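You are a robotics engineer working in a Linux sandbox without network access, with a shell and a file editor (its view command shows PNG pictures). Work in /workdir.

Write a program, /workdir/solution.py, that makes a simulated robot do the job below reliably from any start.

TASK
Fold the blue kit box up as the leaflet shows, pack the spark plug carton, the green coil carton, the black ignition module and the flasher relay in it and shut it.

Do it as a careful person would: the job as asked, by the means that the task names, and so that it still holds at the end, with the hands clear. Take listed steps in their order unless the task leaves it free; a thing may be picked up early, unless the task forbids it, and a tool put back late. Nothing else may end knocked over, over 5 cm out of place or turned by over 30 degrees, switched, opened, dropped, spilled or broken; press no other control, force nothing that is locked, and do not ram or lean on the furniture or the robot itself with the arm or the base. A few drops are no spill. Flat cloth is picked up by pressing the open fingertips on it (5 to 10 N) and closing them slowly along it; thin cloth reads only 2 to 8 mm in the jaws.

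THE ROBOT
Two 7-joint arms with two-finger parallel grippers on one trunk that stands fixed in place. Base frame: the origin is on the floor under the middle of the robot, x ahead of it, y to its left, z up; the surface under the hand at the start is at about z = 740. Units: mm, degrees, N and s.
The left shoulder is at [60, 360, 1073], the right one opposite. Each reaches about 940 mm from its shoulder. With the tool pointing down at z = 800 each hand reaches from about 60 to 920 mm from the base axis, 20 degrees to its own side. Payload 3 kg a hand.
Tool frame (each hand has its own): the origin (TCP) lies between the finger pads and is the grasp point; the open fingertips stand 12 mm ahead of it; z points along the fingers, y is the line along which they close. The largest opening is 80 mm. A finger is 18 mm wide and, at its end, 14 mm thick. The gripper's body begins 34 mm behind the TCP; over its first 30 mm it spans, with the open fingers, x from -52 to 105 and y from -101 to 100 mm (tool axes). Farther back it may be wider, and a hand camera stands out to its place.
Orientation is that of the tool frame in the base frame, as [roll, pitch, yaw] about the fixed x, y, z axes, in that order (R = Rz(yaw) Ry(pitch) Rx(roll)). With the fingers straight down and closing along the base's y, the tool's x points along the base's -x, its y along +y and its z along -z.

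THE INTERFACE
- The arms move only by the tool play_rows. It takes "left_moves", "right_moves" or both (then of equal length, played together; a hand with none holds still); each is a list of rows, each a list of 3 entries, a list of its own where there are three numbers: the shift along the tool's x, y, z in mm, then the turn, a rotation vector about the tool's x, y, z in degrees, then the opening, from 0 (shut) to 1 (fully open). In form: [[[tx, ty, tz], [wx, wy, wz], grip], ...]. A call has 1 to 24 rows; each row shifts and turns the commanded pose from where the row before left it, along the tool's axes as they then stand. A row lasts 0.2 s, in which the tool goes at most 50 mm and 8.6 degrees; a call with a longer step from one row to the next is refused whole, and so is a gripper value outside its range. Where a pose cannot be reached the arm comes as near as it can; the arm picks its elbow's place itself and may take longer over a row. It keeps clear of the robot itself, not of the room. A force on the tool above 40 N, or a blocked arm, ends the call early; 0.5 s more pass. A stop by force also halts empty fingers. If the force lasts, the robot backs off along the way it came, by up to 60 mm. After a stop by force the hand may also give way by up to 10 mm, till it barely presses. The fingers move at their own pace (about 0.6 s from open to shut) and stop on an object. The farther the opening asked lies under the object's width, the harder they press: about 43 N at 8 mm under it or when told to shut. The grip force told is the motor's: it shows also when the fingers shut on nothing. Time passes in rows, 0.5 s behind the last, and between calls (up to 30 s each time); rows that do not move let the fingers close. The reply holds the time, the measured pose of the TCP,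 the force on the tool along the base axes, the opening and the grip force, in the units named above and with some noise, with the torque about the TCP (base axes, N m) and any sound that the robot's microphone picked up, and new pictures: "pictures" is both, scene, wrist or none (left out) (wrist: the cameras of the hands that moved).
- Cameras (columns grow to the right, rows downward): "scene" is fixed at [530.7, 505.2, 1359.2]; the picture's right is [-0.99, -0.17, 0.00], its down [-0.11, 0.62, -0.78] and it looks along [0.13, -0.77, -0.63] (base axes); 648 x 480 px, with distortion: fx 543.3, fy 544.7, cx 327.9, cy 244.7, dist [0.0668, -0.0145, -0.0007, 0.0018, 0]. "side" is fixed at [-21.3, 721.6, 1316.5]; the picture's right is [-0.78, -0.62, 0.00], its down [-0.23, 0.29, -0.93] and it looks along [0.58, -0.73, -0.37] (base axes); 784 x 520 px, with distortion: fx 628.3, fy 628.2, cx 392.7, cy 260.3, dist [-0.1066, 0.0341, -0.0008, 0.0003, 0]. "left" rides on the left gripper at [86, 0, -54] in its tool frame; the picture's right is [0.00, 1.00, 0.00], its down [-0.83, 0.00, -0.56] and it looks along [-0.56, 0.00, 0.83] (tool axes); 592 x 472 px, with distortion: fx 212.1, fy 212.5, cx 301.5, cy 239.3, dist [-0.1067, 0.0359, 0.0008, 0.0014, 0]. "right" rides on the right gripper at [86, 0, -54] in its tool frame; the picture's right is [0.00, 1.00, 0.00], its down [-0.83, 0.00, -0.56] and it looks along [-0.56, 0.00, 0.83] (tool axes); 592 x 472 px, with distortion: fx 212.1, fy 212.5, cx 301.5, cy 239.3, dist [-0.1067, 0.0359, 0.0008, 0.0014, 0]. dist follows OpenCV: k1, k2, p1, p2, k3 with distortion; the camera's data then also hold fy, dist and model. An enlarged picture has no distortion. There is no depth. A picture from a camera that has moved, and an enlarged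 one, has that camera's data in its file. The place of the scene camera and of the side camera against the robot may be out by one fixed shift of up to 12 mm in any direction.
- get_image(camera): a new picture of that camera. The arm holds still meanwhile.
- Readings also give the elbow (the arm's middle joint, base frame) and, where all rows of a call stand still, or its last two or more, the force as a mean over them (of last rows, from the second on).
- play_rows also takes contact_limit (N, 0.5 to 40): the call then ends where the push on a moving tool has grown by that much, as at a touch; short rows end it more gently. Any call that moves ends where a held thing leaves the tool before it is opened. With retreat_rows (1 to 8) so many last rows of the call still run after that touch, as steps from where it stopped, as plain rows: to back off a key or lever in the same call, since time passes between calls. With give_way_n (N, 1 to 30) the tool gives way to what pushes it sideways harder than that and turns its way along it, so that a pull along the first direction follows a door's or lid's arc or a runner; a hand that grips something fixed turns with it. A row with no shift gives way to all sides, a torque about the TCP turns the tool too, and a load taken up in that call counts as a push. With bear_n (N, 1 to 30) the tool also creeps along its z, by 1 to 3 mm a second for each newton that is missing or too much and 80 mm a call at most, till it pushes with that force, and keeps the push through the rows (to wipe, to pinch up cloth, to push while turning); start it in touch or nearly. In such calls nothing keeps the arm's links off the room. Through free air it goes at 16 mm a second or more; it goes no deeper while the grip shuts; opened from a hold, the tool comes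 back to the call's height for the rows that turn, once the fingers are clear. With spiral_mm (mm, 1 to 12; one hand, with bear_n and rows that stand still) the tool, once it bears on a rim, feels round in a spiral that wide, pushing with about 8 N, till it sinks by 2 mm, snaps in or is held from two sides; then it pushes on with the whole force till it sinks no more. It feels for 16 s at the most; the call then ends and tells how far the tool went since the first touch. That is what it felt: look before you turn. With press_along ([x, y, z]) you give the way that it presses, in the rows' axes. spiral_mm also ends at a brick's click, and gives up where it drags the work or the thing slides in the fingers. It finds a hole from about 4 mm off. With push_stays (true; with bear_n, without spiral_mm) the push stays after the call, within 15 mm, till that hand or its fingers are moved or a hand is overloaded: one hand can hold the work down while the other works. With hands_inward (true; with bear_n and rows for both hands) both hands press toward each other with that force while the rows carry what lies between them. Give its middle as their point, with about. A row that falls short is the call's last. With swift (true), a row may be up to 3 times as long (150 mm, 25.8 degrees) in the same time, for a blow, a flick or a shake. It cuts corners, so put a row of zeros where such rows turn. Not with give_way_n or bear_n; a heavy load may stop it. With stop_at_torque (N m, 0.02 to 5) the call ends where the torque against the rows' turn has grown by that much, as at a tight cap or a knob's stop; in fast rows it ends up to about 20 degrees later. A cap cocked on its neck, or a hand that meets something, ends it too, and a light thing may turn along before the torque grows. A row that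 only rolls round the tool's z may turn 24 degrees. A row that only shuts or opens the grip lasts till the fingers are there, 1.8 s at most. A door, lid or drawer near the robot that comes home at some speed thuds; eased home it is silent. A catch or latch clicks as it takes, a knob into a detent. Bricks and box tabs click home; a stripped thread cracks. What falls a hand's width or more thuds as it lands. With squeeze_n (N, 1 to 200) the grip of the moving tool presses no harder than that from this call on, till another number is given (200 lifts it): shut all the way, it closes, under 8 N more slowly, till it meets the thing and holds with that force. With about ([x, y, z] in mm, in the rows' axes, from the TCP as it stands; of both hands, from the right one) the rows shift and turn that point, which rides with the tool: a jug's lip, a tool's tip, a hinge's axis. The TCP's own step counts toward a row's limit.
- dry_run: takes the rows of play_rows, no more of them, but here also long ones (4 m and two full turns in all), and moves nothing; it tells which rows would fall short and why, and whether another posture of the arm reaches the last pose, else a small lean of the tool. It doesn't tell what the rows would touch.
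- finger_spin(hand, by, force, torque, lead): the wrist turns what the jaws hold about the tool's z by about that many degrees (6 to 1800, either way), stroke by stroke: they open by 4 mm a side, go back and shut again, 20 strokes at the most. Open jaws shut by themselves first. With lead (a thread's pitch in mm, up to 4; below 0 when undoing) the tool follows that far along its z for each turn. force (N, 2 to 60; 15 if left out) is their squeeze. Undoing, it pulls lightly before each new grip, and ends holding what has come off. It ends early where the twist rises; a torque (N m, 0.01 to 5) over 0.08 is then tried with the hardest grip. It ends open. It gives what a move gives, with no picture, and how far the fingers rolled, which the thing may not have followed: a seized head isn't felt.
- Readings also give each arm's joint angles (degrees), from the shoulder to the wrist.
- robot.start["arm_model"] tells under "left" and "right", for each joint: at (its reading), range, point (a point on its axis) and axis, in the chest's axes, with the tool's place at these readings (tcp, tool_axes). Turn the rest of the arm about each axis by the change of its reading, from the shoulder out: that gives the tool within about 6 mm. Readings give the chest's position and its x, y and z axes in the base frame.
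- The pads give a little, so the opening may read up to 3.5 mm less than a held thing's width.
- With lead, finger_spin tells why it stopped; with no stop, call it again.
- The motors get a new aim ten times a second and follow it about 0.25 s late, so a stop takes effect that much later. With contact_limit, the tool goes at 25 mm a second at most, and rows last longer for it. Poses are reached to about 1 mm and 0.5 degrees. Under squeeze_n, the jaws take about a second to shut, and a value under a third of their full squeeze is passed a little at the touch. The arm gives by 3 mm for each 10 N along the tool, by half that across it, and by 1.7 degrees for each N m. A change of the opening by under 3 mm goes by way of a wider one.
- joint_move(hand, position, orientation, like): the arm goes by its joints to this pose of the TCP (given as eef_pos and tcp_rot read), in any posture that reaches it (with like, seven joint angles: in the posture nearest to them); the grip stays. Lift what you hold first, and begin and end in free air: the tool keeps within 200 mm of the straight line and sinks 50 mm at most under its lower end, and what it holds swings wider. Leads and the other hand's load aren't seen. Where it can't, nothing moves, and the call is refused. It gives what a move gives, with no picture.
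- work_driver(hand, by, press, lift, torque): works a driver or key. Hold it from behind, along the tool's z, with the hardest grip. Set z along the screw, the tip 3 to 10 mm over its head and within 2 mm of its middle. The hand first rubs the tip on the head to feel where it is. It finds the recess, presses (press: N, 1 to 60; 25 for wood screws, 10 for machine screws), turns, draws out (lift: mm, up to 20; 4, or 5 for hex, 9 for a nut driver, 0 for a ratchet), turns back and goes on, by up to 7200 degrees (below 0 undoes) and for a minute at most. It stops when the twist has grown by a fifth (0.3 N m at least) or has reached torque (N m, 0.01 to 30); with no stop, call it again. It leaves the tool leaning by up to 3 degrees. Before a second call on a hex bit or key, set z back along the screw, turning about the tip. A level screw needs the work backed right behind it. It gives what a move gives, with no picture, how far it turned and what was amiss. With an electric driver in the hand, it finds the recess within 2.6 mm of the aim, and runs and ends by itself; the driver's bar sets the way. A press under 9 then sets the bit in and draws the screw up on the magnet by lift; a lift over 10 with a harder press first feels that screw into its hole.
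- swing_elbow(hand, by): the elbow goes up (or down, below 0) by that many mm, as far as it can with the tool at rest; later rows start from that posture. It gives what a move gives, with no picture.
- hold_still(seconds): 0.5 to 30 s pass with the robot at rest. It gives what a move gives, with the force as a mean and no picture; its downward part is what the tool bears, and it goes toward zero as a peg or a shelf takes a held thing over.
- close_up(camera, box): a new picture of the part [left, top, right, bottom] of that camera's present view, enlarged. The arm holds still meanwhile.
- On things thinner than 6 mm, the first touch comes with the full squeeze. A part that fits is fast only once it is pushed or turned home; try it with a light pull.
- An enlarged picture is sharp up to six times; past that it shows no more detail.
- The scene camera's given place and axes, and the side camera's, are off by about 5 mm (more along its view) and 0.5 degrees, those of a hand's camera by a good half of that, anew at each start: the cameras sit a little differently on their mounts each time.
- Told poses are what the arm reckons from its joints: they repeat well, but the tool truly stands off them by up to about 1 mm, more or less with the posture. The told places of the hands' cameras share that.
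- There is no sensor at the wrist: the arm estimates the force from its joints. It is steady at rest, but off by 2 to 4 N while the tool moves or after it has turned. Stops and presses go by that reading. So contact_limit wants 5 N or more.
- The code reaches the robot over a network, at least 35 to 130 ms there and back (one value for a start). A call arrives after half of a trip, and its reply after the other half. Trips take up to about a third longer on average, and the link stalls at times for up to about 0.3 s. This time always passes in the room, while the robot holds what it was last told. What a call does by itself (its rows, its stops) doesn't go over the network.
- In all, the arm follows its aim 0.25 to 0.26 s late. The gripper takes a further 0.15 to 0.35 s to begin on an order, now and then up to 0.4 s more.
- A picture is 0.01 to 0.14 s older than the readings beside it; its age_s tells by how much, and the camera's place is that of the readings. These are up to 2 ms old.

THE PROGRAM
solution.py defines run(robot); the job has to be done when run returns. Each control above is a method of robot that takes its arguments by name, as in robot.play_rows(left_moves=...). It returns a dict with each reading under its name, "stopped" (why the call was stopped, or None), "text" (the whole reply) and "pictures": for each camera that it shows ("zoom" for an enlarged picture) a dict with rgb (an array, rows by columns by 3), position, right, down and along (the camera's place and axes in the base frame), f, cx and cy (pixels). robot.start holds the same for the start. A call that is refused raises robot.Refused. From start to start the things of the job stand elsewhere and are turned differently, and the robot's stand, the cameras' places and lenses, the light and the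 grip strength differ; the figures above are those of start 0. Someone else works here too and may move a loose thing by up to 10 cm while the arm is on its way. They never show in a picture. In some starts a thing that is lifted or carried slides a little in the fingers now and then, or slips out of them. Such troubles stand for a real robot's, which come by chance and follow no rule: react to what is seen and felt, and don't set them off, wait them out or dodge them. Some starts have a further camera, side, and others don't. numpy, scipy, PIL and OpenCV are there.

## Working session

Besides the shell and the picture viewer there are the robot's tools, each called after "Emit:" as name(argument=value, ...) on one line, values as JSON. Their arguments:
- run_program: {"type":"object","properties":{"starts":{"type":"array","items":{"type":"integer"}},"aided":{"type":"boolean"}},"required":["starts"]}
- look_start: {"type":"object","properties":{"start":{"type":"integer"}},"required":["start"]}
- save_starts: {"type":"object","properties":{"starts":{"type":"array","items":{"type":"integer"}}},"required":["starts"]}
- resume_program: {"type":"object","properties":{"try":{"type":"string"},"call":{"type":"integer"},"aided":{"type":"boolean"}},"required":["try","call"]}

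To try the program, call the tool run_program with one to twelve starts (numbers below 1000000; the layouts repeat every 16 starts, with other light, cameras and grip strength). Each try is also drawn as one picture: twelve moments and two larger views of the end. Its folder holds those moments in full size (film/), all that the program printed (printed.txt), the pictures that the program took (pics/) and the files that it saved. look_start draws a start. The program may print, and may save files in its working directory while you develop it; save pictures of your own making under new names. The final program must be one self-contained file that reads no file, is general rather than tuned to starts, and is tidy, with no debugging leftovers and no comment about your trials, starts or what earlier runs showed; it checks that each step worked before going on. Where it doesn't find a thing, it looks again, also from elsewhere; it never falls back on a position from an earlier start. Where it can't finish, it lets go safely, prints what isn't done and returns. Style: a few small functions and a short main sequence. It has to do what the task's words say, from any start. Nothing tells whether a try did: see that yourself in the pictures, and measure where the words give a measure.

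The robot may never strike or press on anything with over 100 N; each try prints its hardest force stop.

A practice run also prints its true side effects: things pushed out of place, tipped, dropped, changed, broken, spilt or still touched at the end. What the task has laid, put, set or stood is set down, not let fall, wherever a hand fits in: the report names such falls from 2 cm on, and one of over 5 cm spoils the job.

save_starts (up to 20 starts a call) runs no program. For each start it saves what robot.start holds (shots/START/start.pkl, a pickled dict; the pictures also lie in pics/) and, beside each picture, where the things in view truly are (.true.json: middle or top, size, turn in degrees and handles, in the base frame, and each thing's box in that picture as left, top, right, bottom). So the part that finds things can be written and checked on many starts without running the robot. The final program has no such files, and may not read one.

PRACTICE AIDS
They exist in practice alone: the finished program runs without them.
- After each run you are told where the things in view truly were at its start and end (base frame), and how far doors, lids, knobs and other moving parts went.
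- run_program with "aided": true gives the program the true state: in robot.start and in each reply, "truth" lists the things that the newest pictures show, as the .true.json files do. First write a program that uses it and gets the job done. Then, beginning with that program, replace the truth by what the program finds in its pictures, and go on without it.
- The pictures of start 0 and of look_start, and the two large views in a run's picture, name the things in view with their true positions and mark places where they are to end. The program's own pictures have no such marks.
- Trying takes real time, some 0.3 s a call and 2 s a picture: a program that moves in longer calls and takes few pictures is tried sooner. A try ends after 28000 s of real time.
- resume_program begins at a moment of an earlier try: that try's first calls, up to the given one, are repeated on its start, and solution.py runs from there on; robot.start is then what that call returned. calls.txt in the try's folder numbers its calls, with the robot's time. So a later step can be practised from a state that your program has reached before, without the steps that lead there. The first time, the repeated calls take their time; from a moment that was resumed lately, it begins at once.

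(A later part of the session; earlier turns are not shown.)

```bash
cd /workdir && wc -l src/*.py && cat src/a_core.py src/b_model.py
```

```text
  184 src/a_core.py
   20 src/arms.py
  118 src/b_model.py
  206 src/c_see.py
  333 src/d_handle.py
   87 src/dev.py
   15 src/dev0.py
  255 src/e_fold.py
   46 src/f_main.py
 1264 total
"""Fold the kit box from its flat blank, pack the four parts in it and shut it.

Units are mm, degrees and N. The box frame has its origin on the table under the middle of
the floor panel, +y toward the lid and +x toward the side that faces the robot at work.
"""
from collections import namedtuple
from contextlib import suppress
from itertools import product

import cv2
import numpy as np
from scipy.ndimage import label, map_coordinates
from scipy.optimize import least_squares
from scipy.spatial.distance import cdist
from scipy.spatial.transform import Rotation

X, Y, Z = np.eye(3)
TABLE = 740.0
CARD = 1.5
TIP = 12.5  # from the TCP to the fingers' ends
JAW = 80.0
WORK_AREA = (670, -200)  # about the middle of the table
WORK_POSE = (590, -110, 180)  # where the box suits both arms
LOOKOUTS = [((583, 200), (583, -420)), ((673, 200), (673, -450)), ((620, -20), (560, -480))]  # left and right hand
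MIDDLE = (0, 60, 0)  # the blank's centre of mass
DRAG_GAIN = 1.3  # card lags behind the fingers that slide it

Way = namedtuple('Way', 'place axes gap step', defaults=(None, None, None, 40))


class Trouble(Exception):
    """A move or a step did not go as planned."""


class Slip(Trouble):
    """What a hand held has left it."""


def turn(axis, degrees):
    return Rotation.from_rotvec(np.multiply(axis, degrees), degrees=True).as_matrix()


def polar(radius, degrees):
    return radius * np.array([np.cos(np.radians(degrees)), np.sin(np.radians(degrees))])


def wrap(degrees, period=360):
    return (degrees + period / 2) % period - period / 2


def tool(camera_side, lean=0):
    """Axes of a hand that points down, its top leaning toward its camera's side."""
    upright = np.c_[camera_side, np.cross(-Z, camera_side), -Z]
    return turn(np.cross(Z, camera_side), lean) @ upright


# ---------------------------------------------------------------- moving

class Hand:
    """One arm: its commanded pose, its last readings and its camera's correction."""

    def __init__(self, robot, name):
        self.robot, self.name, self.side = robot, name, 1 if name == 'left' else -1
        self.reply, self.clicks, self.laden = robot.start, 0, False
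        self.gap = float(np.clip(self.read('width'), 0, JAW))
        self.place, self.axes = self.measured()
        self.mount, self.gains = np.zeros(6), np.ones(3, np.float32)

    def read(self, key):
        return np.array(self.reply[f'{self.name}_{key}'], float)

    def measured(self):
        return self.read('eef_pos'), Rotation.from_euler('xyz', self.read('tcp_rot'), degrees=True).as_matrix()

    def undrift(self):
        """Bring the commanded pose of a hand in free air back to the measured one."""
        place, axes = self.measured()
        twist = Rotation.from_matrix(axes.T @ self.axes).as_rotvec(degrees=True)
        self.place = place + np.clip(self.place - place, -0.8, 0.8)
        self.axes = axes @ turn(np.clip(twist, -0.4, 0.4), 1)

    def rows(self, ways, swing):
        """The rows that lead through the waypoints, each with the pose it ends at."""
        place, axes, gap, rows = self.place, self.axes, self.gap, []
        for way in ways:
            shift = np.zeros(3) if way.place is None else way.place - place
            twist = np.zeros(3) if way.axes is None else Rotation.from_matrix(axes.T @ way.axes).as_rotvec(degrees=True)
            gap = gap if way.gap is None else way.gap
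            count = int(max(np.linalg.norm(shift) / way.step, np.linalg.norm(twist) / swing)) + 1
            for _ in range(count):
                row = [(axes.T @ shift / count).tolist(), (twist / count).tolist(), float(gap / JAW)]
                place, axes = place + shift / count, axes @ turn(twist, 1 / count)
                rows.append((row, (place, axes, gap)))
        return rows

    def roll(self, axes):
        """The hand's turn about the vertical, counted within the range of its wrist."""
        return wrap(np.degrees(np.arctan2(-axes[1, 0], -axes[0, 0])) + 75 * self.side) - 75 * self.side

    def strain(self, axes):
        """How far these axes turn the wrist from its easiest posture."""
        return abs(self.roll(axes) + 30 * self.side)

    def route(self, way, height):
        """Waypoints that lead up to that height over the table, and across to above the given one."""
        start, above = (np.r_[place[:2], max(place[2], TABLE + height)] for place in (self.place, way.place))
        rolls = self.roll(self.axes), self.roll(way.axes)
        halfway = [Way((start + above) / 2, turn(Z, np.diff(rolls)[0] / 2) @ self.axes)] if np.ptp(rolls) > 150 else []
        return [Way(start), *halfway, Way(above, way.axes, way.gap)]

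    def reaches(self, way):
        shoulder = np.array([60, 360 * self.side, 1073])
        if np.linalg.norm(way.place - 300 * way.axes[:, 2] - shoulder) > 775:
            return False
        rows = self.rows([step._replace(step=4000) for step in (*self.route(way, 110), way)], swing=360)
        return 'fall short' not in self.robot.dry_run(**{f'{self.name}_moves': [row for row, _ in rows]})['text']

    def travel(self, way, height=110):
        self.move(*self.route(way, height), roaming=True)

    def posture(self, angles):
        """The tool's pose at these joint angles, followed by how far the elbow lies left of the shoulder-wrist line."""
        model, axes, origin, joints = self.robot.start['arm_model'][self.name], np.eye(3), np.zeros(3), []
        for angle, zero, point, axis in zip(angles, model['at'], model['point'], model['axis']):
            joints.append(axes @ point + origin)
            axes = axes @ turn(axis, angle - zero)
            origin = joints[-1] - axes @ point
        leftward = np.cross(Z, joints[6] - joints[0])
        return np.r_[joints[6], 300 * axes.ravel(), (joints[3] - joints[0]) @ leftward / np.linalg.norm(leftward)]

    def mind_elbow(self):
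        """The elbow wanders as the hand turns; swing it to the left, off the wall and off the other forearm."""
        angles = self.read('joint angles')
        *pose, tilt = self.posture(angles)
        wanted = 150 if self.name == 'left' else np.interp(self.place[1], (-550, -280), (180, 75))
        if abs(tilt - wanted) > 35 or angles[1] < 0:
            for goal in np.linspace(tilt, wanted, 6):
                angles = least_squares(lambda trial: self.posture(trial) - [*pose, goal], angles, method='lm').x
            flip = 180 * (angles[1] < 0)  # the shoulder has two ways to point the upper arm
            like = [wrap(angles[0] + flip), abs(angles[1]), wrap(angles[2] + flip), *angles[3:]]
            orientation = Rotation.from_matrix(self.axes).as_euler('xyz', degrees=True)
            with suppress(self.robot.Refused):
                self.reply = self.robot.joint_move(hand=self.name, position=self.place.tolist(),
                                                   orientation=orientation.tolist(), like=[*map(float, like)])

    def move(self, *ways, **options):
        return play({self: ways}, **options)

    def grip(self, gap, squeeze=200):
        self.move(Way(gap=gap), squeeze_n=squeeze)

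    def rise(self, height):
        if self.place[2] < TABLE + height:
            self.move(Way(np.r_[self.place[:2], TABLE + height]))

    def press(self, force):
        """Bear straight down, and keep bearing until this hand moves again."""
        self.move(*[Way()] * 4, bear_n=force, push_stays=True, press_along=(self.axes.T @ -Z).tolist())


def play(plans, swing=8, roaming=False, **options):
    """Lead each hand through its waypoints, both at once. True if a feeling move touched."""
    rows = {hand: hand.rows(ways, swing) for hand, ways in plans.items()}
    count, batch = max(map(len, rows.values())), 6 if roaming else 24
    for own in rows.values():
        own += [([[0, 0, 0], [0, 0, 0], own[-1][0][2]], own[-1][1])] * (count - len(own))
    for first in range(0, count, batch):
        parts = {hand: own[first:first + batch] for hand, own in rows.items()}
        moves = {f'{hand.name}_moves': [row for row, _ in part] for hand, part in parts.items()}
        reply = next(iter(plans)).robot.play_rows(**moves, **options)
        fault = reply['stopped'] or ('out of reach' in reply['text'] and 'out of reach')
        for hand, part in parts.items():
            hand.reply, hand.clicks = reply, hand.clicks + reply['text'].count('click')
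            hand.place, hand.axes, hand.gap = part[-1][1]
            if fault or 'bear_n' in options:
                hand.place, hand.axes = hand.measured()
        if fault:
            if reply['stopped'] and 'contact_limit' in options:
                return True
            raise (Slip if 'left the tool' in fault else Trouble)(fault)
        for hand in plans if roaming else ():
            hand.mind_elbow()
            hand.undrift()
    return False


# ---------------------------------------------------------------- the things

Panel = namedtuple('Panel', 'parent out hinge outline')  # hinge: the crease's distance along out
SIDES = {'near': 1, 'far': -1}


def trapezium(half0, y0, half1, y1):
    return [(-half0, y0), (half0, y0), (half1, y1), (-half1, y1)]


def blank_panels():
    """The blank as it lies flat, parents before their children."""
    panels = {
        'front wall': Panel('floor', -Y, 74.5, trapezium(87, -74.5, 87, -127)),
        'wall top': Panel('front wall', -Y, 127, trapezium(85, -127, 85, -131.5)),
        'inner wall': Panel('wall top', -Y, 131.5, trapezium(84.5, -131.5, 81, -183.3)),
        'back wall': Panel('floor', Y, 74.5, trapezium(86, 74.5, 86, 127)),
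        'lid': Panel('back wall', Y, 127, trapezium(83, 127, 83, 269)),
        'flap': Panel('lid', Y, 269, trapezium(78.5, 269, 67, 314))}
    for end, sign in SIDES.items():
        for name, parent, out, hinge, outline in (
                ('side', 'floor', sign * X, 86, [(86, -72), (138.5, -72), (138.5, 72), (86, 72)]),
                ('front ear', f'{end} side', -Y, 72, [(88.3, -72), (137, -72), (137, -113), (127, -132.5), (88.3, -132.5)]),
                ('back ear', f'{end} side', Y, 72, [(88.3, 72), (137, 72), (137, 110), (127, 129), (88.3, 129)]),
                ('wing', 'lid', sign * X, 83, [(83, 132.5), (94, 135), (104, 141), (112, 149), (120, 161), (128, 182),
                                               (128, 247), (83, 265)])):
            panels[f'{end} {name}'] = Panel(parent, out, hinge, np.multiply(outline, (sign, 1)))
    return panels


def rim_points(outline, spacing=5):
    corners = np.c_[outline, np.full(len(outline), CARD / 2)]
    return np.concatenate([np.linspace(a, b, int(np.linalg.norm(b - a) / spacing) + 1, endpoint=False)
                           for a, b in zip(corners, np.roll(corners, 1, 0))])


PANELS = blank_panels()
RIMS = {name: rim_points(panel.outline) for name, panel in PANELS.items()}
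RIM_OWNERS = np.repeat([*RIMS], [*map(len, RIMS.values())])


class Box:
    """The kit box: its pose (x, y, yaw) on the table and how far each crease is folded."""

    def __init__(self, pose, angles=None):
        self.pose = np.array(pose, float)
        self.angles = angles or dict.fromkeys(PANELS, 0.0)

    def axes(self):
        return turn(Z, self.pose[2])

    def point(self, local):
        return np.asarray(local) @ self.axes().T + [*self.pose[:2], TABLE]

    def at(self, local, axes, contact=TIP * Z, gap=None, step=40):
        """The waypoint that brings the hand's contact point to a point of the box frame."""
        axes = self.axes() @ axes
        return Way(self.point(local) - axes @ contact, axes, gap, step)

    def holds(self, points, margin):
        local = (points - self.point((0, 0, 0))) @ self.axes()
        return self.angles['front wall'] > 70 and (np.abs(local[:, :2]) + margin < (85, 69)).all()

    def rims(self, eye):
        """Points round every panel, on the face that is turned to the eye."""
        frames, points = {'floor': (self.axes(), self.point((0, 0, 0)))}, []
        for name, panel in PANELS.items():
            axes, origin = frames[panel.parent]
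            crease = panel.hinge * panel.out + CARD / 2 * Z
            own = axes @ turn((panel.out[1], -panel.out[0], 0), self.angles[name])
            frames[name] = own, origin + (axes - own) @ crease
            rim = RIMS[name] @ own.T + frames[name][1]
            points.append(rim + CARD / 2 * np.sign(own[:, 2] @ (eye - rim[0])) * own[:, 2])
        return np.concatenate(points)

    def on_outline(self, eye):
        """Which rim points stand against the background, seen from the eye."""
        rays = self.rims(eye) - eye
        cells = np.clip(rays[:, :2] / np.maximum(-rays[:, 2:], 1) * (eye[2] - TABLE) + 700, 5, 1395)
        shadow = np.zeros((1400, 1400), np.uint8)
        floor = cells[np.isin(RIM_OWNERS, ('front wall', 'back wall')) & (np.abs(np.concatenate([*RIMS.values()])[:, 1]) < 75)]
        for corners in [floor] + [cells[RIM_OWNERS == name] for name in PANELS]:
            cv2.fillConvexPoly(shadow, cv2.convexHull(np.int32(corners + 0.5)), 1)
        inner = cv2.erode(cv2.dilate(shadow, np.ones((5, 5))), np.ones((9, 9)))
        return map_coordinates(inner, cells.T[::-1], order=0) == 0


class Part:
    """A thing to pack. Its shapes (length, width, height, symmetry) are the ways it can rest."""

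    def __init__(self, name, colour, shapes, slot):
        self.name, self.colour, self.shapes, self.slot = name, colour, shapes, slot
        self.shape, self.pose = shapes[0], None

    def rim(self, pose):
        """Points round the part's top, as high as the relay's pins if it is round."""
        corners = self.corners(pose)
        height = self.shape[2] + (10 if self.shape[3] < 90 else 2)
        return rim_points(corners[:len(corners) // 2, :2]) + (TABLE + height) * Z

    def corners(self, pose, shape=None):
        length, width, height, symmetry = shape or self.shape
        if symmetry < 90:
            plan = [polar(width / 2, angle) for angle in range(0, 360, 30)]
        else:
            plan = trapezium(length / 2, -width / 2, length / 2, width / 2)
        corners = np.array([(*corner, z) for z in (0, height) for corner in plan])
        return corners @ turn(Z, pose[2]).T + [*pose[:2], TABLE]


def kit_parts():
    """The parts in packing order, each with its pose in the box frame."""
    return [Part('spark plug carton', 'red', [(88, 24, 24, 180)], (8, 44, 0)),
            Part('ignition module', 'grey', [(62, 37, 22, 180), (62, 22, 37, 180)], (3, -18, 90)),
            Part('flasher relay', 'any', [(30, 30, 32, 15), (33, 29, 27, 180)], (54, -19, 0)),
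            Part('coil carton', 'green', [(45, 45, 45, 90)], (-52, -5, 0))]
```

```bash
cd /workdir && cat src/c_see.py
```

```text
# ---------------------------------------------------------------- seeing

COLOURS = {  # lowest and highest (warmth, greenness), once the light's cast is taken out
    'wood': ((0.125, -0.03), (0.25, 0.05)), 'card': ((-1, -0.08), (-0.14, 0.03)), 'grey': ((-0.06, -0.035), (0.07, 0.035)),
    'red': ((0.05, -1), (1, -0.1)), 'green': ((-1, 0.09), (1, 1))}


class Room(namedtuple('Room', 'front wall end easel easel_from easel_to')):
    """The table's front edge (x), its two ends (y) and the foot of the leaflet's easel (x, y, y)."""

    def on_table(self, points, margin=0):
        x, y = points[..., 0], points[..., 1]
        beside_easel = (x < self.easel - margin) | (y < self.easel_from - margin) | (y > self.easel_to + margin)
        return (x > self.front + margin) & (y > self.wall + margin) & (y < self.end - margin) & beside_easel


def depth_in_blue(blueness):
    """Each pixel's signed distance from the edge of the blue, which is put halfway up the local contrast."""
    blueness, window = np.minimum(blueness, 0.25), np.ones((9, 9))
    level = np.clip((0.25 + cv2.erode(blueness, window)) / 2, 0.03, 0.16)
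    blue = cv2.resize(blueness - level, None, fx=3, fy=3) > 0
    inside, outside = (cv2.distanceTransform(np.uint8(mask), cv2.DIST_L2, 5) for mask in (blue, ~blue))
    return cv2.resize(inside - outside, blueness.shape[::-1], interpolation=cv2.INTER_AREA) / 3


class View:
    """A new picture from a hand's camera, sorted by colour."""

    def __init__(self, hand):
        self.hand = hand
        self.picture = picture = hand.robot.get_image(camera=hand.name)['pictures'][hand.name]
        self.eye = np.array(picture['position'], float)
        self.axes = np.c_[picture['right'], picture['down'], picture['along']]
        self.lens = np.array([[picture['f'], 0, picture['cx']], [0, picture.get('fy', picture['f']), picture['cy']], [0, 0, 1]])
        self.distortion = np.array(picture.get('dist', np.zeros(5)), float)
        rgb = cv2.GaussianBlur(picture['rgb'].astype(np.float32), (0, 0), 0.6) + 3
        self.ground, self.clear = self.trace(rgb.shape[:2])
        wood = rgb[self.clear & (np.abs(self.ground - WORK_AREA) < (150, 400)).all(2) & (rgb[..., 0] > 1.35 * rgb[..., 2])]
        if len(wood) > 5000:
            hand.gains = np.float32((0.42, 0.34, 0.24) / np.median(wood, axis=0))
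        red, green, blue = cv2.split(rgb * hand.gains / (rgb @ hand.gains)[..., None])
        tint = cv2.merge([red - blue, green - (red + blue) / 2])
        self.maps = {name: cv2.inRange(tint, *bounds) // 255 for name, bounds in COLOURS.items()}
        things = cv2.morphologyEx(1 - self.maps['wood'] - self.maps['card'], cv2.MORPH_OPEN, np.ones((3, 3)))
        self.maps['any'] = cv2.morphologyEx(things, cv2.MORPH_CLOSE, np.ones((5, 5)))
        self.depth_in_card = depth_in_blue(blue - red)

    def trace(self, shape):
        """Where each pixel looks on the table's plane, and which look down steeply and past the fingers."""
        pixels = np.float32(np.indices(shape)[::-1].transpose(1, 2, 0))
        flat = cv2.undistortPoints(pixels.reshape(-1, 1, 2), self.lens, self.distortion).reshape(pixels.shape)
        rays = np.dstack([flat, np.ones(shape)]) @ self.axes.T
        slope = rays[..., :2] / np.maximum(-rays[..., 2:], 1e-3)
        return self.eye[:2] + slope * (self.eye[2] - TABLE), (np.linalg.norm(slope, axis=2) < 2) & (flat[..., 1] < 0.24)

    def project(self, points):
        ray = ((points - self.eye) @ self.axes - self.hand.mount[:3]) @ turn(self.hand.mount[3:], 1)
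        flat = np.clip(ray[..., :2] / np.maximum(ray[..., 2:], 1e-3), -3, 3)
        k1, k2, p1, p2, k3 = self.distortion
        rr = (flat ** 2).sum(-1, keepdims=True)
        bent = flat * (1 + rr * (k1 + rr * (k2 + rr * k3)) + 2 * flat @ [[p2], [p1]]) + rr * (p2, p1)
        return bent @ self.lens[:2, :2] + self.lens[:2, 2]

    def sample(self, image, points, beyond=0.0):
        return map_coordinates(image, np.moveaxis(self.project(points), -1, 0)[::-1], float, order=1, cval=beyond)

    def edge_distance(self, points):
        """How many pixels the points lie inside (+) or outside (-) the blue card's outline."""
        return self.sample(self.depth_in_card, points, 99)


def table_grid(spacing, height=0):
    xs, ys = np.arange(430, 1000, spacing), np.arange(-780, 380, spacing)
    return np.stack(np.meshgrid(xs, ys, TABLE + height, indexing='ij'), -1)[:, :, 0]


def longest_run(flags, values):
    runs, count = label(flags)
    if not count:
        raise Trouble('the table does not look as expected')
    inside = values[runs == np.argmax(np.bincount(runs)[1:]) + 1]
    return inside[0], inside[-1]


def find_room(views):
    grid = table_grid(3)
    xs, ys = grid[:, 0, 0], grid[0, :, 1]
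    wood, card = (np.max([view.sample(view.maps[name] * view.clear, grid) for view in views], 0) > 0.5 for name in ('wood', 'card'))
    wall, end = longest_run((wood | card)[(xs > 550) & (xs < 800)].mean(0) > 0.2, ys)
    across = (ys > wall) & (ys < end)
    front, _ = longest_run(wood[:, across].mean(1) > 0.1, xs)
    first, last = longest_run(across & (wood[(xs > 890) & (xs < 930)].mean(0) < 0.3), ys)
    leaflet = ~(wood | card)[:, (ys > first) & (ys < last)]
    easel, _ = longest_run((xs > 780) & (leaflet.mean(1) > 0.15), xs)
    return Room(front, wall, end, easel - 5, first - 25, last + 25)


def misfit(distances, cap):
    """Rim points may lie hidden within the blue, so those outside it count for more."""
    return np.where(distances > 0, np.minimum(distances, cap), np.minimum(-distances, 2 * cap)).mean(-1)


def search_box(box, views):
    """Put the box at the pose, anywhere on the table, whose outline fits the pictures best."""
    shifts = table_grid(14)[5:30, 25:68].reshape(-1, 1, 3) - TABLE * Z
    shape, above, found = Box((0, 0, 0), box.angles), 9 * TABLE * Z, []
    outline = shape.rims(above)[shape.on_outline(above)][::4]
    for yaw in range(0, 360, 5):
        costs = sum(misfit(view.edge_distance(outline @ turn(Z, -yaw) + shifts), 10) for view in views)
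        found.append((costs.min(), *shifts[costs.argmin(), 0, :2], yaw))
    box.pose = np.array(min(found)[1:], float)


def scan_crease(box, views, name):
    """Set one crease to the angle at which its panel fits the pictures best."""
    def cost(angle):
        trial = Box(box.pose, {**box.angles, name: angle})
        return sum(misfit(view.edge_distance(trial.rims(view.eye)), 3) for view in views) + 1e-4 * abs(angle - box.angles[name])
    box.angles[name] = min(np.arange(-10.0, 125, 2.5), key=cost)


def fit_outline(box, views, apply, spreads, scales):
    """Least squares on the card's outline; apply() sets the unknowns, which are expected within their spreads of 0."""
    def residuals(change, scale):
        apply(change * spreads)
        distances = np.concatenate([view.edge_distance(box.rims(view.eye)[shown[view]]) for view in views]) / scale
        return np.r_[distances / np.hypot(1, distances), change]
    change, shown = np.zeros(len(spreads)), {view: box.on_outline(view.eye) for view in views}
    for scale in scales:
        change = least_squares(lambda values: residuals(values - 1, scale), change + 1, max_nfev=20).x - 1
    apply(change * spreads)


def fit_box(box, views, scales=(4, 1.5)):
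    """Refine the box's pose and its folded creases; what the pictures do not show stays as it was."""
    pose, folded = box.pose, {name: angle for name, angle in box.angles.items() if angle > 10}

    def apply(change):
        box.pose = pose + change[:3]
        box.angles.update({name: angle + more for (name, angle), more in zip(folded.items(), change[3:])})
    fit_outline(box, views, apply, np.r_[10, 10, 4, [5] * len(folded)], scales)


def fit_mount(hand, box, views):
    """Correct a camera's mounting so that its views of the flat blank agree with one another."""
    pose = box.pose

    def apply(change):
        box.pose, hand.mount = pose + change[:3], change[3:]
    fit_outline(box, views, apply, np.r_[10, 10, 4, [5] * 3, [0.5] * 3], (10, 4, 1.5))


def climb(score, start, steps):
    """The height and the place of a score's nearest peak."""
    best, height = np.array(start, float), score(start)
    for scale in (1, 0.5, 0.25, 0.1):
        while True:
            trials = best + scale * np.r_[np.diag(steps), -np.diag(steps)]
            heights = [score(trial) for trial in trials]
            if max(heights) <= height:
                break
            best, height = trials[np.argmax(heights)], max(heights)
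    return height, best


def silhouette(view, corners):
    hull = cv2.convexHull(np.int32(16 * np.clip(view.project(corners), -999, 1999)))
    return cv2.fillConvexPoly(np.zeros(view.clear.shape, np.uint8), hull, 1, shift=4)


def find_part(part, evidence):
    """Fit a part's outline where its colour shows most. False if nothing there is like it."""
    def cover(pose, shape, images=evidence):
        masks = {view: silhouette(view, part.corners(pose, shape)) for view in images}
        return sum(cv2.mean(images[view], mask)[0] * cv2.countNonZero(mask) for view, mask in masks.items())
    grid = table_grid(4, 0.7 * part.shape[2])
    colour = np.max([view.sample(view.maps[part.colour] * (image > 0.5), grid) for view, image in evidence.items()], 0)
    colour = cv2.GaussianBlur(colour, (0, 0), part.shape[0] / 12)
    if colour.max() < 0.04:
        return False
    middle = grid.reshape(-1, 3)[colour.argmax(), :2]
    fits = [(*climb(lambda pose: favour * cover(pose, shape), (*middle, yaw), (6, 6, 15)), shape)
            for shape, favour in zip(part.shapes, (1, 0.85)) for yaw in range(0, shape[3], 45)]
    _, pose, shape = max(fits, key=lambda fit: fit[0])
    if max(cv2.mean(image, silhouette(view, part.corners(pose, shape)))[0] for view, image in evidence.items()) < 0.4:
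        return False
    part.pose, part.shape = pose, shape
    return True


def find_parts(cell, views, wanted):
    """Those of the wanted parts that the views show; plain colours come first, and each part hides its pixels from the rest."""
    evidence = {}
    for view in views:
        sure = cell.room.on_table(view.ground, 4) | (view.maps['red'] + view.maps['green'] > 0)
        evidence[view] = cv2.blur(np.where(sure, 2.0 * view.maps['any'] - 1, 0.3 * view.maps['grey']) * view.clear, (3, 3))
    found = set()
    for part in sorted(cell.parts, key=lambda part: (part in wanted, ('green', 'red', 'grey', 'any').index(part.colour))):
        if part in wanted and find_part(part, evidence):
            found.add(part)
        if part.pose is not None:
            for view, image in evidence.items():
                image[cv2.dilate(silhouette(view, part.corners(part.pose)), np.ones((7, 7))) > 0] = 0
    return found
```

```bash
cd /workdir && cat src/d_handle.py
```

```text
# ---------------------------------------------------------------- keeping track

class Cell:
    """The two hands and all that is known of the table."""

    def __init__(self, robot):
        self.robot = robot
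        self.left, self.right = self.hands = Hand(robot, 'left'), Hand(robot, 'right')
        self.box, self.parts, self.room = Box(WORK_POSE), kit_parts(), None

    def loose(self):
        return [part for part in self.parts if part.pose is None or not self.box.holds(part.rim(part.pose), -6)]


def astray(box, views):
    """Does much of the box's supposed outline lie on bare table?"""
    rims = [box.rims(view.eye) for view in views]
    return max(np.mean((view.sample(view.maps['wood'], rim) > 0.5) & (view.edge_distance(rim) < -5))
               for view, rim in zip(views, rims)) > 0.06


def track(box, views, *creases):
    """Bring the box's pose and the named creases up to date, searching afresh if the box has been moved."""
    for search in (False, True):
        if search:
            search_box(box, views)
        fit_box(box, views, (8, 4, 1.5) if search else (4, 1.5))
        for name in creases:
            scan_crease(box, views, name)
        fit_box(box, views, (2, 1))
        if not astray(box, views):
            return
    raise Trouble('the box does not look as expected')


def look(box, hand, way, *creases):
    hand.travel(way, 90)
    hand.move(way)
    track(box, [View(hand)], *creases)


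def withdraw(cell, lookouts=LOOKOUTS[0]):
    """Raise both hands to where their cameras see the whole table."""
    play({hand: hand.route(Way(np.array([*place, TABLE + 260]), tool(-X, 8), JAW), 110)
          for hand, place in zip(cell.hands, lookouts)}, roaming=True)


def survey(cell):
    """Find the box and the loose parts; from other places too if need be."""
    missing = set(cell.loose())
    for lookouts in LOOKOUTS:
        withdraw(cell, lookouts)
        views = [View(hand) for hand in cell.hands]
        with suppress(Trouble):
            cell.room = cell.room or find_room(views)
            track(cell.box, views)
            missing -= find_parts(cell, views, missing)
            if not missing:
                return None if lookouts is LOOKOUTS[0] else withdraw(cell)
    raise Trouble('cannot make out the ' + (' or the '.join(part.name for part in missing) or 'box'))


# ---------------------------------------------------------------- handling the parts

def hand_blocks(gap):
    """Opposite corners, in tool axes, of the blocks that make up a hand."""
    blocks = [((-26, -104, -130), (26, 104, -34)), ((-53, -20, -88), (-26, 20, -44)), ((78, -18, -88), (112, 18, -48)),
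              ((26, -8, -105), (80, 8, -70)), ((-50, -50, -260), (50, 50, -130))]
    for sign, (half, thick, start, end) in product((1, -1), ((14, 26, -34, -6), (9, 14, -6, TIP))):
        blocks.append(((-half, sign * gap / 2, start), (half, sign * (gap / 2 + thick), end)))
    return np.sort(blocks, axis=1)


def other_rims(cell, part):
    return np.concatenate([other.rim(other.pose) for other in cell.parts if other is not part])


def is_free(cell, way, part):
    """Is there room at this waypoint for a hand that is after the given part?"""
    room, blocks = cell.room, hand_blocks(way.gap)
    x, y, z = (np.array([corner for block in blocks for corner in product(*block.T)]) @ way.axes.T + way.place).T
    at_easel = (x > room.easel + 0.25 * (z - TABLE) - 5) & (y > room.easel_from) & (y < room.easel_to)
    if at_easel.any() or y.min() < room.wall + 7 or z.min() < TABLE + 3:
        return False
    rims = cell.box.rims(way.place)
    points = np.concatenate([rims[rims[:, 2] > TABLE + 8] - 3 * Z, other_rims(cell, part)])
    points = ((points - way.place) @ way.axes)[:, None]
    return not ((points > blocks[:, 0] - 4) & (points < blocks[:, 1] + 4)).all(2).any()


def hand_for(cell, y):
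    return cell.left if y > -150 else cell.right


def first_possible(cell, hand, part, choices):
    """Of (cost, waypoint) pairs, the cheapest waypoint that is free and in reach."""
    ways = (way for _, way in sorted(choices, key=lambda choice: choice[0]))
    return next((way for way in ways if is_free(cell, way, part) and hand.reaches(way)), None)


def plan_grasp(cell, hand, part, square):
    """A square grasp is upright and straight across the part's width, as the box's walls demand."""
    length, width, height, symmetry = part.shape
    place = np.r_[part.pose[:2], TABLE + max(22, height - 11)]
    leans, skews = ([0], [0]) if square else ((0, -10, 10, -20, 20, -30), (0, -15, 15, -30, 30))
    choices = []
    for lean, skew, heading in product(leans, skews, range(0, 360, symmetry if square else min(symmetry, 90))):
        span = width if heading % symmetry == 0 else length
        axes = tool(np.r_[polar(1, part.pose[2] + heading + skew), 0], lean)
        cost = abs(lean) + 1.5 * abs(skew) + span - width + hand.strain(axes) / 10
        choices += [(cost - margin, Way(place, axes, span + margin + abs(skew) / 3)) for margin in (24, 12)]
    return first_possible(cell, hand, part, [choice for choice in choices if choice[1].gap <= JAW])


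def pick(cell, hand, part, square):
    """Look at the part from close above until it stays where it was seen, then grip it."""
    settled = False
    for _ in range(5):
        grasp = plan_grasp(cell, hand, part, square)
        if grasp is None:
            raise Trouble(f'no room to grip the {part.name}')
        hand.travel(grasp, 120)
        if settled:
            break
        before = part.pose
        if part not in find_parts(cell, [View(hand)], cell.loose()):
            raise Trouble(f'the {part.name} is not where it was')
        settled = np.linalg.norm((part.pose - before)[:2]) < 12
    hand.move(Way(grasp.place + 30 * Z, step=20))
    if hand.move(grasp._replace(step=4), contact_limit=8):
        raise Trouble(f'the fingers met something beside the {part.name}')
    hand.grip(0, squeeze=35)
    if not part.shape[1] - 5 < hand.read('width') < (part.shape[1] + 7 if square else grasp.gap - 3):
        hand.grip(grasp.gap)
        raise Trouble(f'the {part.name} is not properly in the jaws')
    hand.laden = True


def held_at(hand, part, x, y, heading, floor=0):
    """The waypoint, with the camera's side turned to that heading, at which a part that has just been gripped rests at x, y."""
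    spin = turn(Z, heading - 180 - hand.roll(hand.axes))
    place = spin @ (hand.place - [*part.pose[:2], 0]) + [x, y, floor]
    return Way(place, spin @ hand.axes, min(JAW, hand.read('width') + 7))


def carried_pose(hand, part, way):
    """Where a part that has just been gripped will be when the hand is at the waypoint."""
    place = way.axes @ hand.axes.T @ ([*part.pose[:2], 0] - hand.place) + way.place
    return np.r_[place[:2], part.pose[2] + hand.roll(way.axes) - hand.roll(hand.axes)]


def clearance(cell, part, way):
    """How high the part has to be lifted to pass over what lies on its way."""
    points = np.concatenate([cell.box.rims(way.place), other_rims(cell, part)])
    distances = cdist(points[:, :2], np.linspace(part.pose[:2], way.place[:2], 30)).min(1)
    under_hand = 45 * (distances > 60) * (way.axes[2, 2] < -0.99)
    return np.max((points[:, 2] - under_hand)[distances < 140], initial=TABLE) - TABLE + 14


def put(cell, hand, part, way):
    """Carry the gripped part to the waypoint, lower it until it rests and let go."""
    if way is None:
        raise Trouble(f'no room to set the {part.name} down')
    lift, pose = clearance(cell, part, way), carried_pose(hand, part, way)
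    hand.move(Way(hand.place + lift * Z, step=15))
    hand.travel(way._replace(gap=0), hand.place[2] - TABLE)
    hand.move(Way(way.place + 8 * Z, step=5), Way(way.place - Z, step=2.5), contact_limit=6)
    hand.grip(way.gap)
    hand.laden, part.pose = False, pose
    hand.rise(110)


def work_zone(box):
    """A map, 1 mm to the cell, of where the card and the hands will sweep the table."""
    goal = Box(WORK_POSE)
    areas = [goal.point(np.c_[trapezium(half, start, half, end), [0] * 4])
             for half, start, end in ((175, -190, 378), (35, -262, 0), (253, 225, 290))]
    for share in np.linspace(0, 2, 41):
        areas.append(Box(on_the_way(box, min(share, 1), max(share - 1, 0)), box.angles).rims(2 * TABLE * Z))
    zone = np.zeros((1400, 1100), np.uint8)
    for area in areas:
        cv2.fillConvexPoly(zone, cv2.convexHull(np.int32(area[:, :2] + (0, 900))), 1)
    return cv2.dilate(zone, np.ones((19, 19)))


def in_zone(zone, points):
    return map_coordinates(zone, (points[:, 1] + 900, points[:, 0]), order=0).any()


def parking_place(cell, hand, part):
    """The nearest waypoint that leaves the gripped part out of the way, with room for a square grasp."""
    zone, others, choices = cv2.dilate(work_zone(cell.box), np.ones((17, 17))), other_rims(cell, part)[:, :2], []
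    for x, y, heading in product(range(530, 800, 15), range(-640, 260, 10), (90, 180, 270)):
        if zone[y + 900, x] or hand is not hand_for(cell, y) or np.hypot(x - 60, y - 360 * hand.side) > 755:
            continue
        way = held_at(hand, part, x, y, heading)
        rim = part.rim(carried_pose(hand, part, way))
        if in_zone(zone, rim) or not cell.room.on_table(rim, 12).all() or cdist(rim[:, :2], others).min() < 50:
            continue
        if is_free(cell, Way(way.place - 8 * Y + 8 * X, tool(np.r_[polar(1, heading), 0]), way.gap + 12), part):
            choices.append((np.linalg.norm(way.place - hand.place) + hand.strain(way.axes) / 3, way))
    return first_possible(cell, hand, part, choices)


def packing_place(cell, hand, part):
    """The waypoint that leaves the gripped part in the box, as near its own slot as there is room."""
    box, others, choices = cell.box, other_rims(cell, part)[:, :2], []
    for dx, dy, spin in product(range(-120, 121, 6), range(-90, 91, 6), (0, 90, 180, 270)):
        x, y, _ = box.point((part.slot[0] + dx, part.slot[1] + dy, 0))
        if box.holds(np.array([[x, y, 0]]), 18):
            way = held_at(hand, part, x, y, box.pose[2] + part.slot[2] + spin, CARD)
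            rim = part.rim(carried_pose(hand, part, way))
            if box.holds(rim, 6) and cdist([*rim[:, :2], (x, y)], others).min() > 6:
                choices.append((np.hypot(dx, dy) + spin % 180 / 3 + hand.strain(way.axes) / 100, way))
    return first_possible(cell, hand, part, choices)


def drag(hand, way, shift, force):
    """Press on something flat and slide it over the table."""
    hand.travel(way, 70)
    hand.move(Way(way.place + 18 * Z), Way(way.place + 3 * Z, step=8))
    hand.press(force)
    hand.move(Way(hand.place + np.r_[shift, 0], step=8), bear_n=force, press_along=(hand.axes.T @ -Z).tolist())
    hand.rise(70)


def pull_out(cell, hand, part):
    """Slide a part that no grasp can reach toward the middle of the table."""
    top = np.r_[part.pose[:2], TABLE + part.shape[2] + 2]
    choices = []
    for heading, lean in product((0, 180), (0, -10, 10, -20, 20, -30)):
        axes = tool(np.r_[polar(1, part.pose[2] + heading + 90), 0], lean)
        choices.append((abs(lean), Way(top - axes @ (9 * np.sign(lean), 0, TIP), axes, 25)))
    way = first_possible(cell, hand, part, choices)
    if way is None:
        raise Trouble(f'cannot get at the {part.name}')
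    across = way.axes[:2, 0] / np.linalg.norm(way.axes[:2, 0])
    drag(hand, way, 40 * across * np.sign(across @ (WORK_AREA - part.pose[:2])), 5)


def can_grasp(cell, part, square=False):
    return plan_grasp(cell, hand_for(cell, part.pose[1]), part, square) is not None


def relocate(cell, part, packing=False):
    """Bring a part one move nearer to being parked, or packed."""
    hand = hand_for(cell, part.pose[1])
    if packing and can_grasp(cell, part, square=True):
        pick(cell, hand, part, square=True)
        put(cell, hand, part, packing_place(cell, hand, part))
    elif can_grasp(cell, part):
        pick(cell, hand, part, square=False)
        put(cell, hand, part, parking_place(cell, hand, part))
    else:
        pull_out(cell, hand, part)
    survey(cell)


def clear_table(cell):
    """Move the loose parts out of the way of the folding."""
    for _ in range(8):
        zone = work_zone(cell.box)
        parts = [part for part in cell.loose() if in_zone(zone, part.rim(part.pose))]
        if not parts:
            return
        relocate(cell, max(parts, key=lambda part: (can_grasp(cell, part), part.shape[2])))
    raise Trouble('parts still lie in the way')


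# ---------------------------------------------------------------- placing the box

def on_the_way(box, slid, turned):
    """The box's pose once these shares of the shift and of the turn to the work pose are made; it swerves round the easel."""
    degrees = wrap(WORK_POSE[2] - box.pose[2])
    middle = box.point(MIDDLE) + slid * misplacement(box) - abs(degrees) / 5 * np.sin(np.pi * turned) * X
    yaw = box.pose[2] + turned * degrees
    return np.r_[(middle - turn(Z, yaw) @ MIDDLE)[:2], yaw]


def misplacement(box):
    return Box(WORK_POSE).point(MIDDLE) - box.point(MIDDLE)


def slide_blank(cell):
    """Slide the flat blank to where both hands reach it."""
    box = cell.box
    for _ in range(6):
        clear_table(cell)
        shift = misplacement(box)[:2]
        if np.linalg.norm(shift) < 25:
            return
        drag(cell.right, Way(box.point(MIDDLE) + (TIP + CARD) * Z, tool(-X), JAW), DRAG_GAIN * shift, 7)
        box.pose[:2] += shift
        survey(cell)
    raise Trouble('the blank will not slide into place')


def square_up(cell):
    """Take the box by an upright side and bring it to the work pose."""
    box, hand = cell.box, cell.right
    for _ in range(4):
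        clear_table(cell)
        degrees = wrap(WORK_POSE[2] - box.pose[2])
        if abs(degrees) < 5 and np.linalg.norm(misplacement(box)) < 18:
            return
        end = max(SIDES, key=lambda end: box.angles[f'{end} side'])
        outward, upward = polar(40, box.angles[f'{end} side'])
        point, axes = (SIDES[end] * (86 + outward), 0, upward), tool(Y if degrees > 0 else -Y)
        ways = [Box(on_the_way(box, share, share)).at(point, axes, 0 * Z, step=10) for share in np.linspace(0, 1, 13)]
        hand.travel(ways[0]._replace(gap=30), 90)
        hand.move(ways[0])
        hand.grip(0)
        hand.move(*ways, swing=4)
        hand.grip(30)
        box.pose = np.array(WORK_POSE, float)
        survey(cell)
    raise Trouble('the box will not turn into place')


def calibrate(cell):
    """Learn how each camera sits on its hand from three views of the flat blank."""
    for hand in cell.hands:
        views = []
        for camera_side, y, height in ((Y, 90, 110), (X, 40, 190), (-Y, -30, 110)):
            hand.travel(Box(WORK_POSE).at((0, y, height), tool(camera_side)))
            views.append(View(hand))
        withdraw(cell)
        fit_mount(hand, cell.box, views)
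        if astray(cell.box, views):
            hand.mount = np.zeros(6)
            raise Trouble('the views of the blank do not agree')
```

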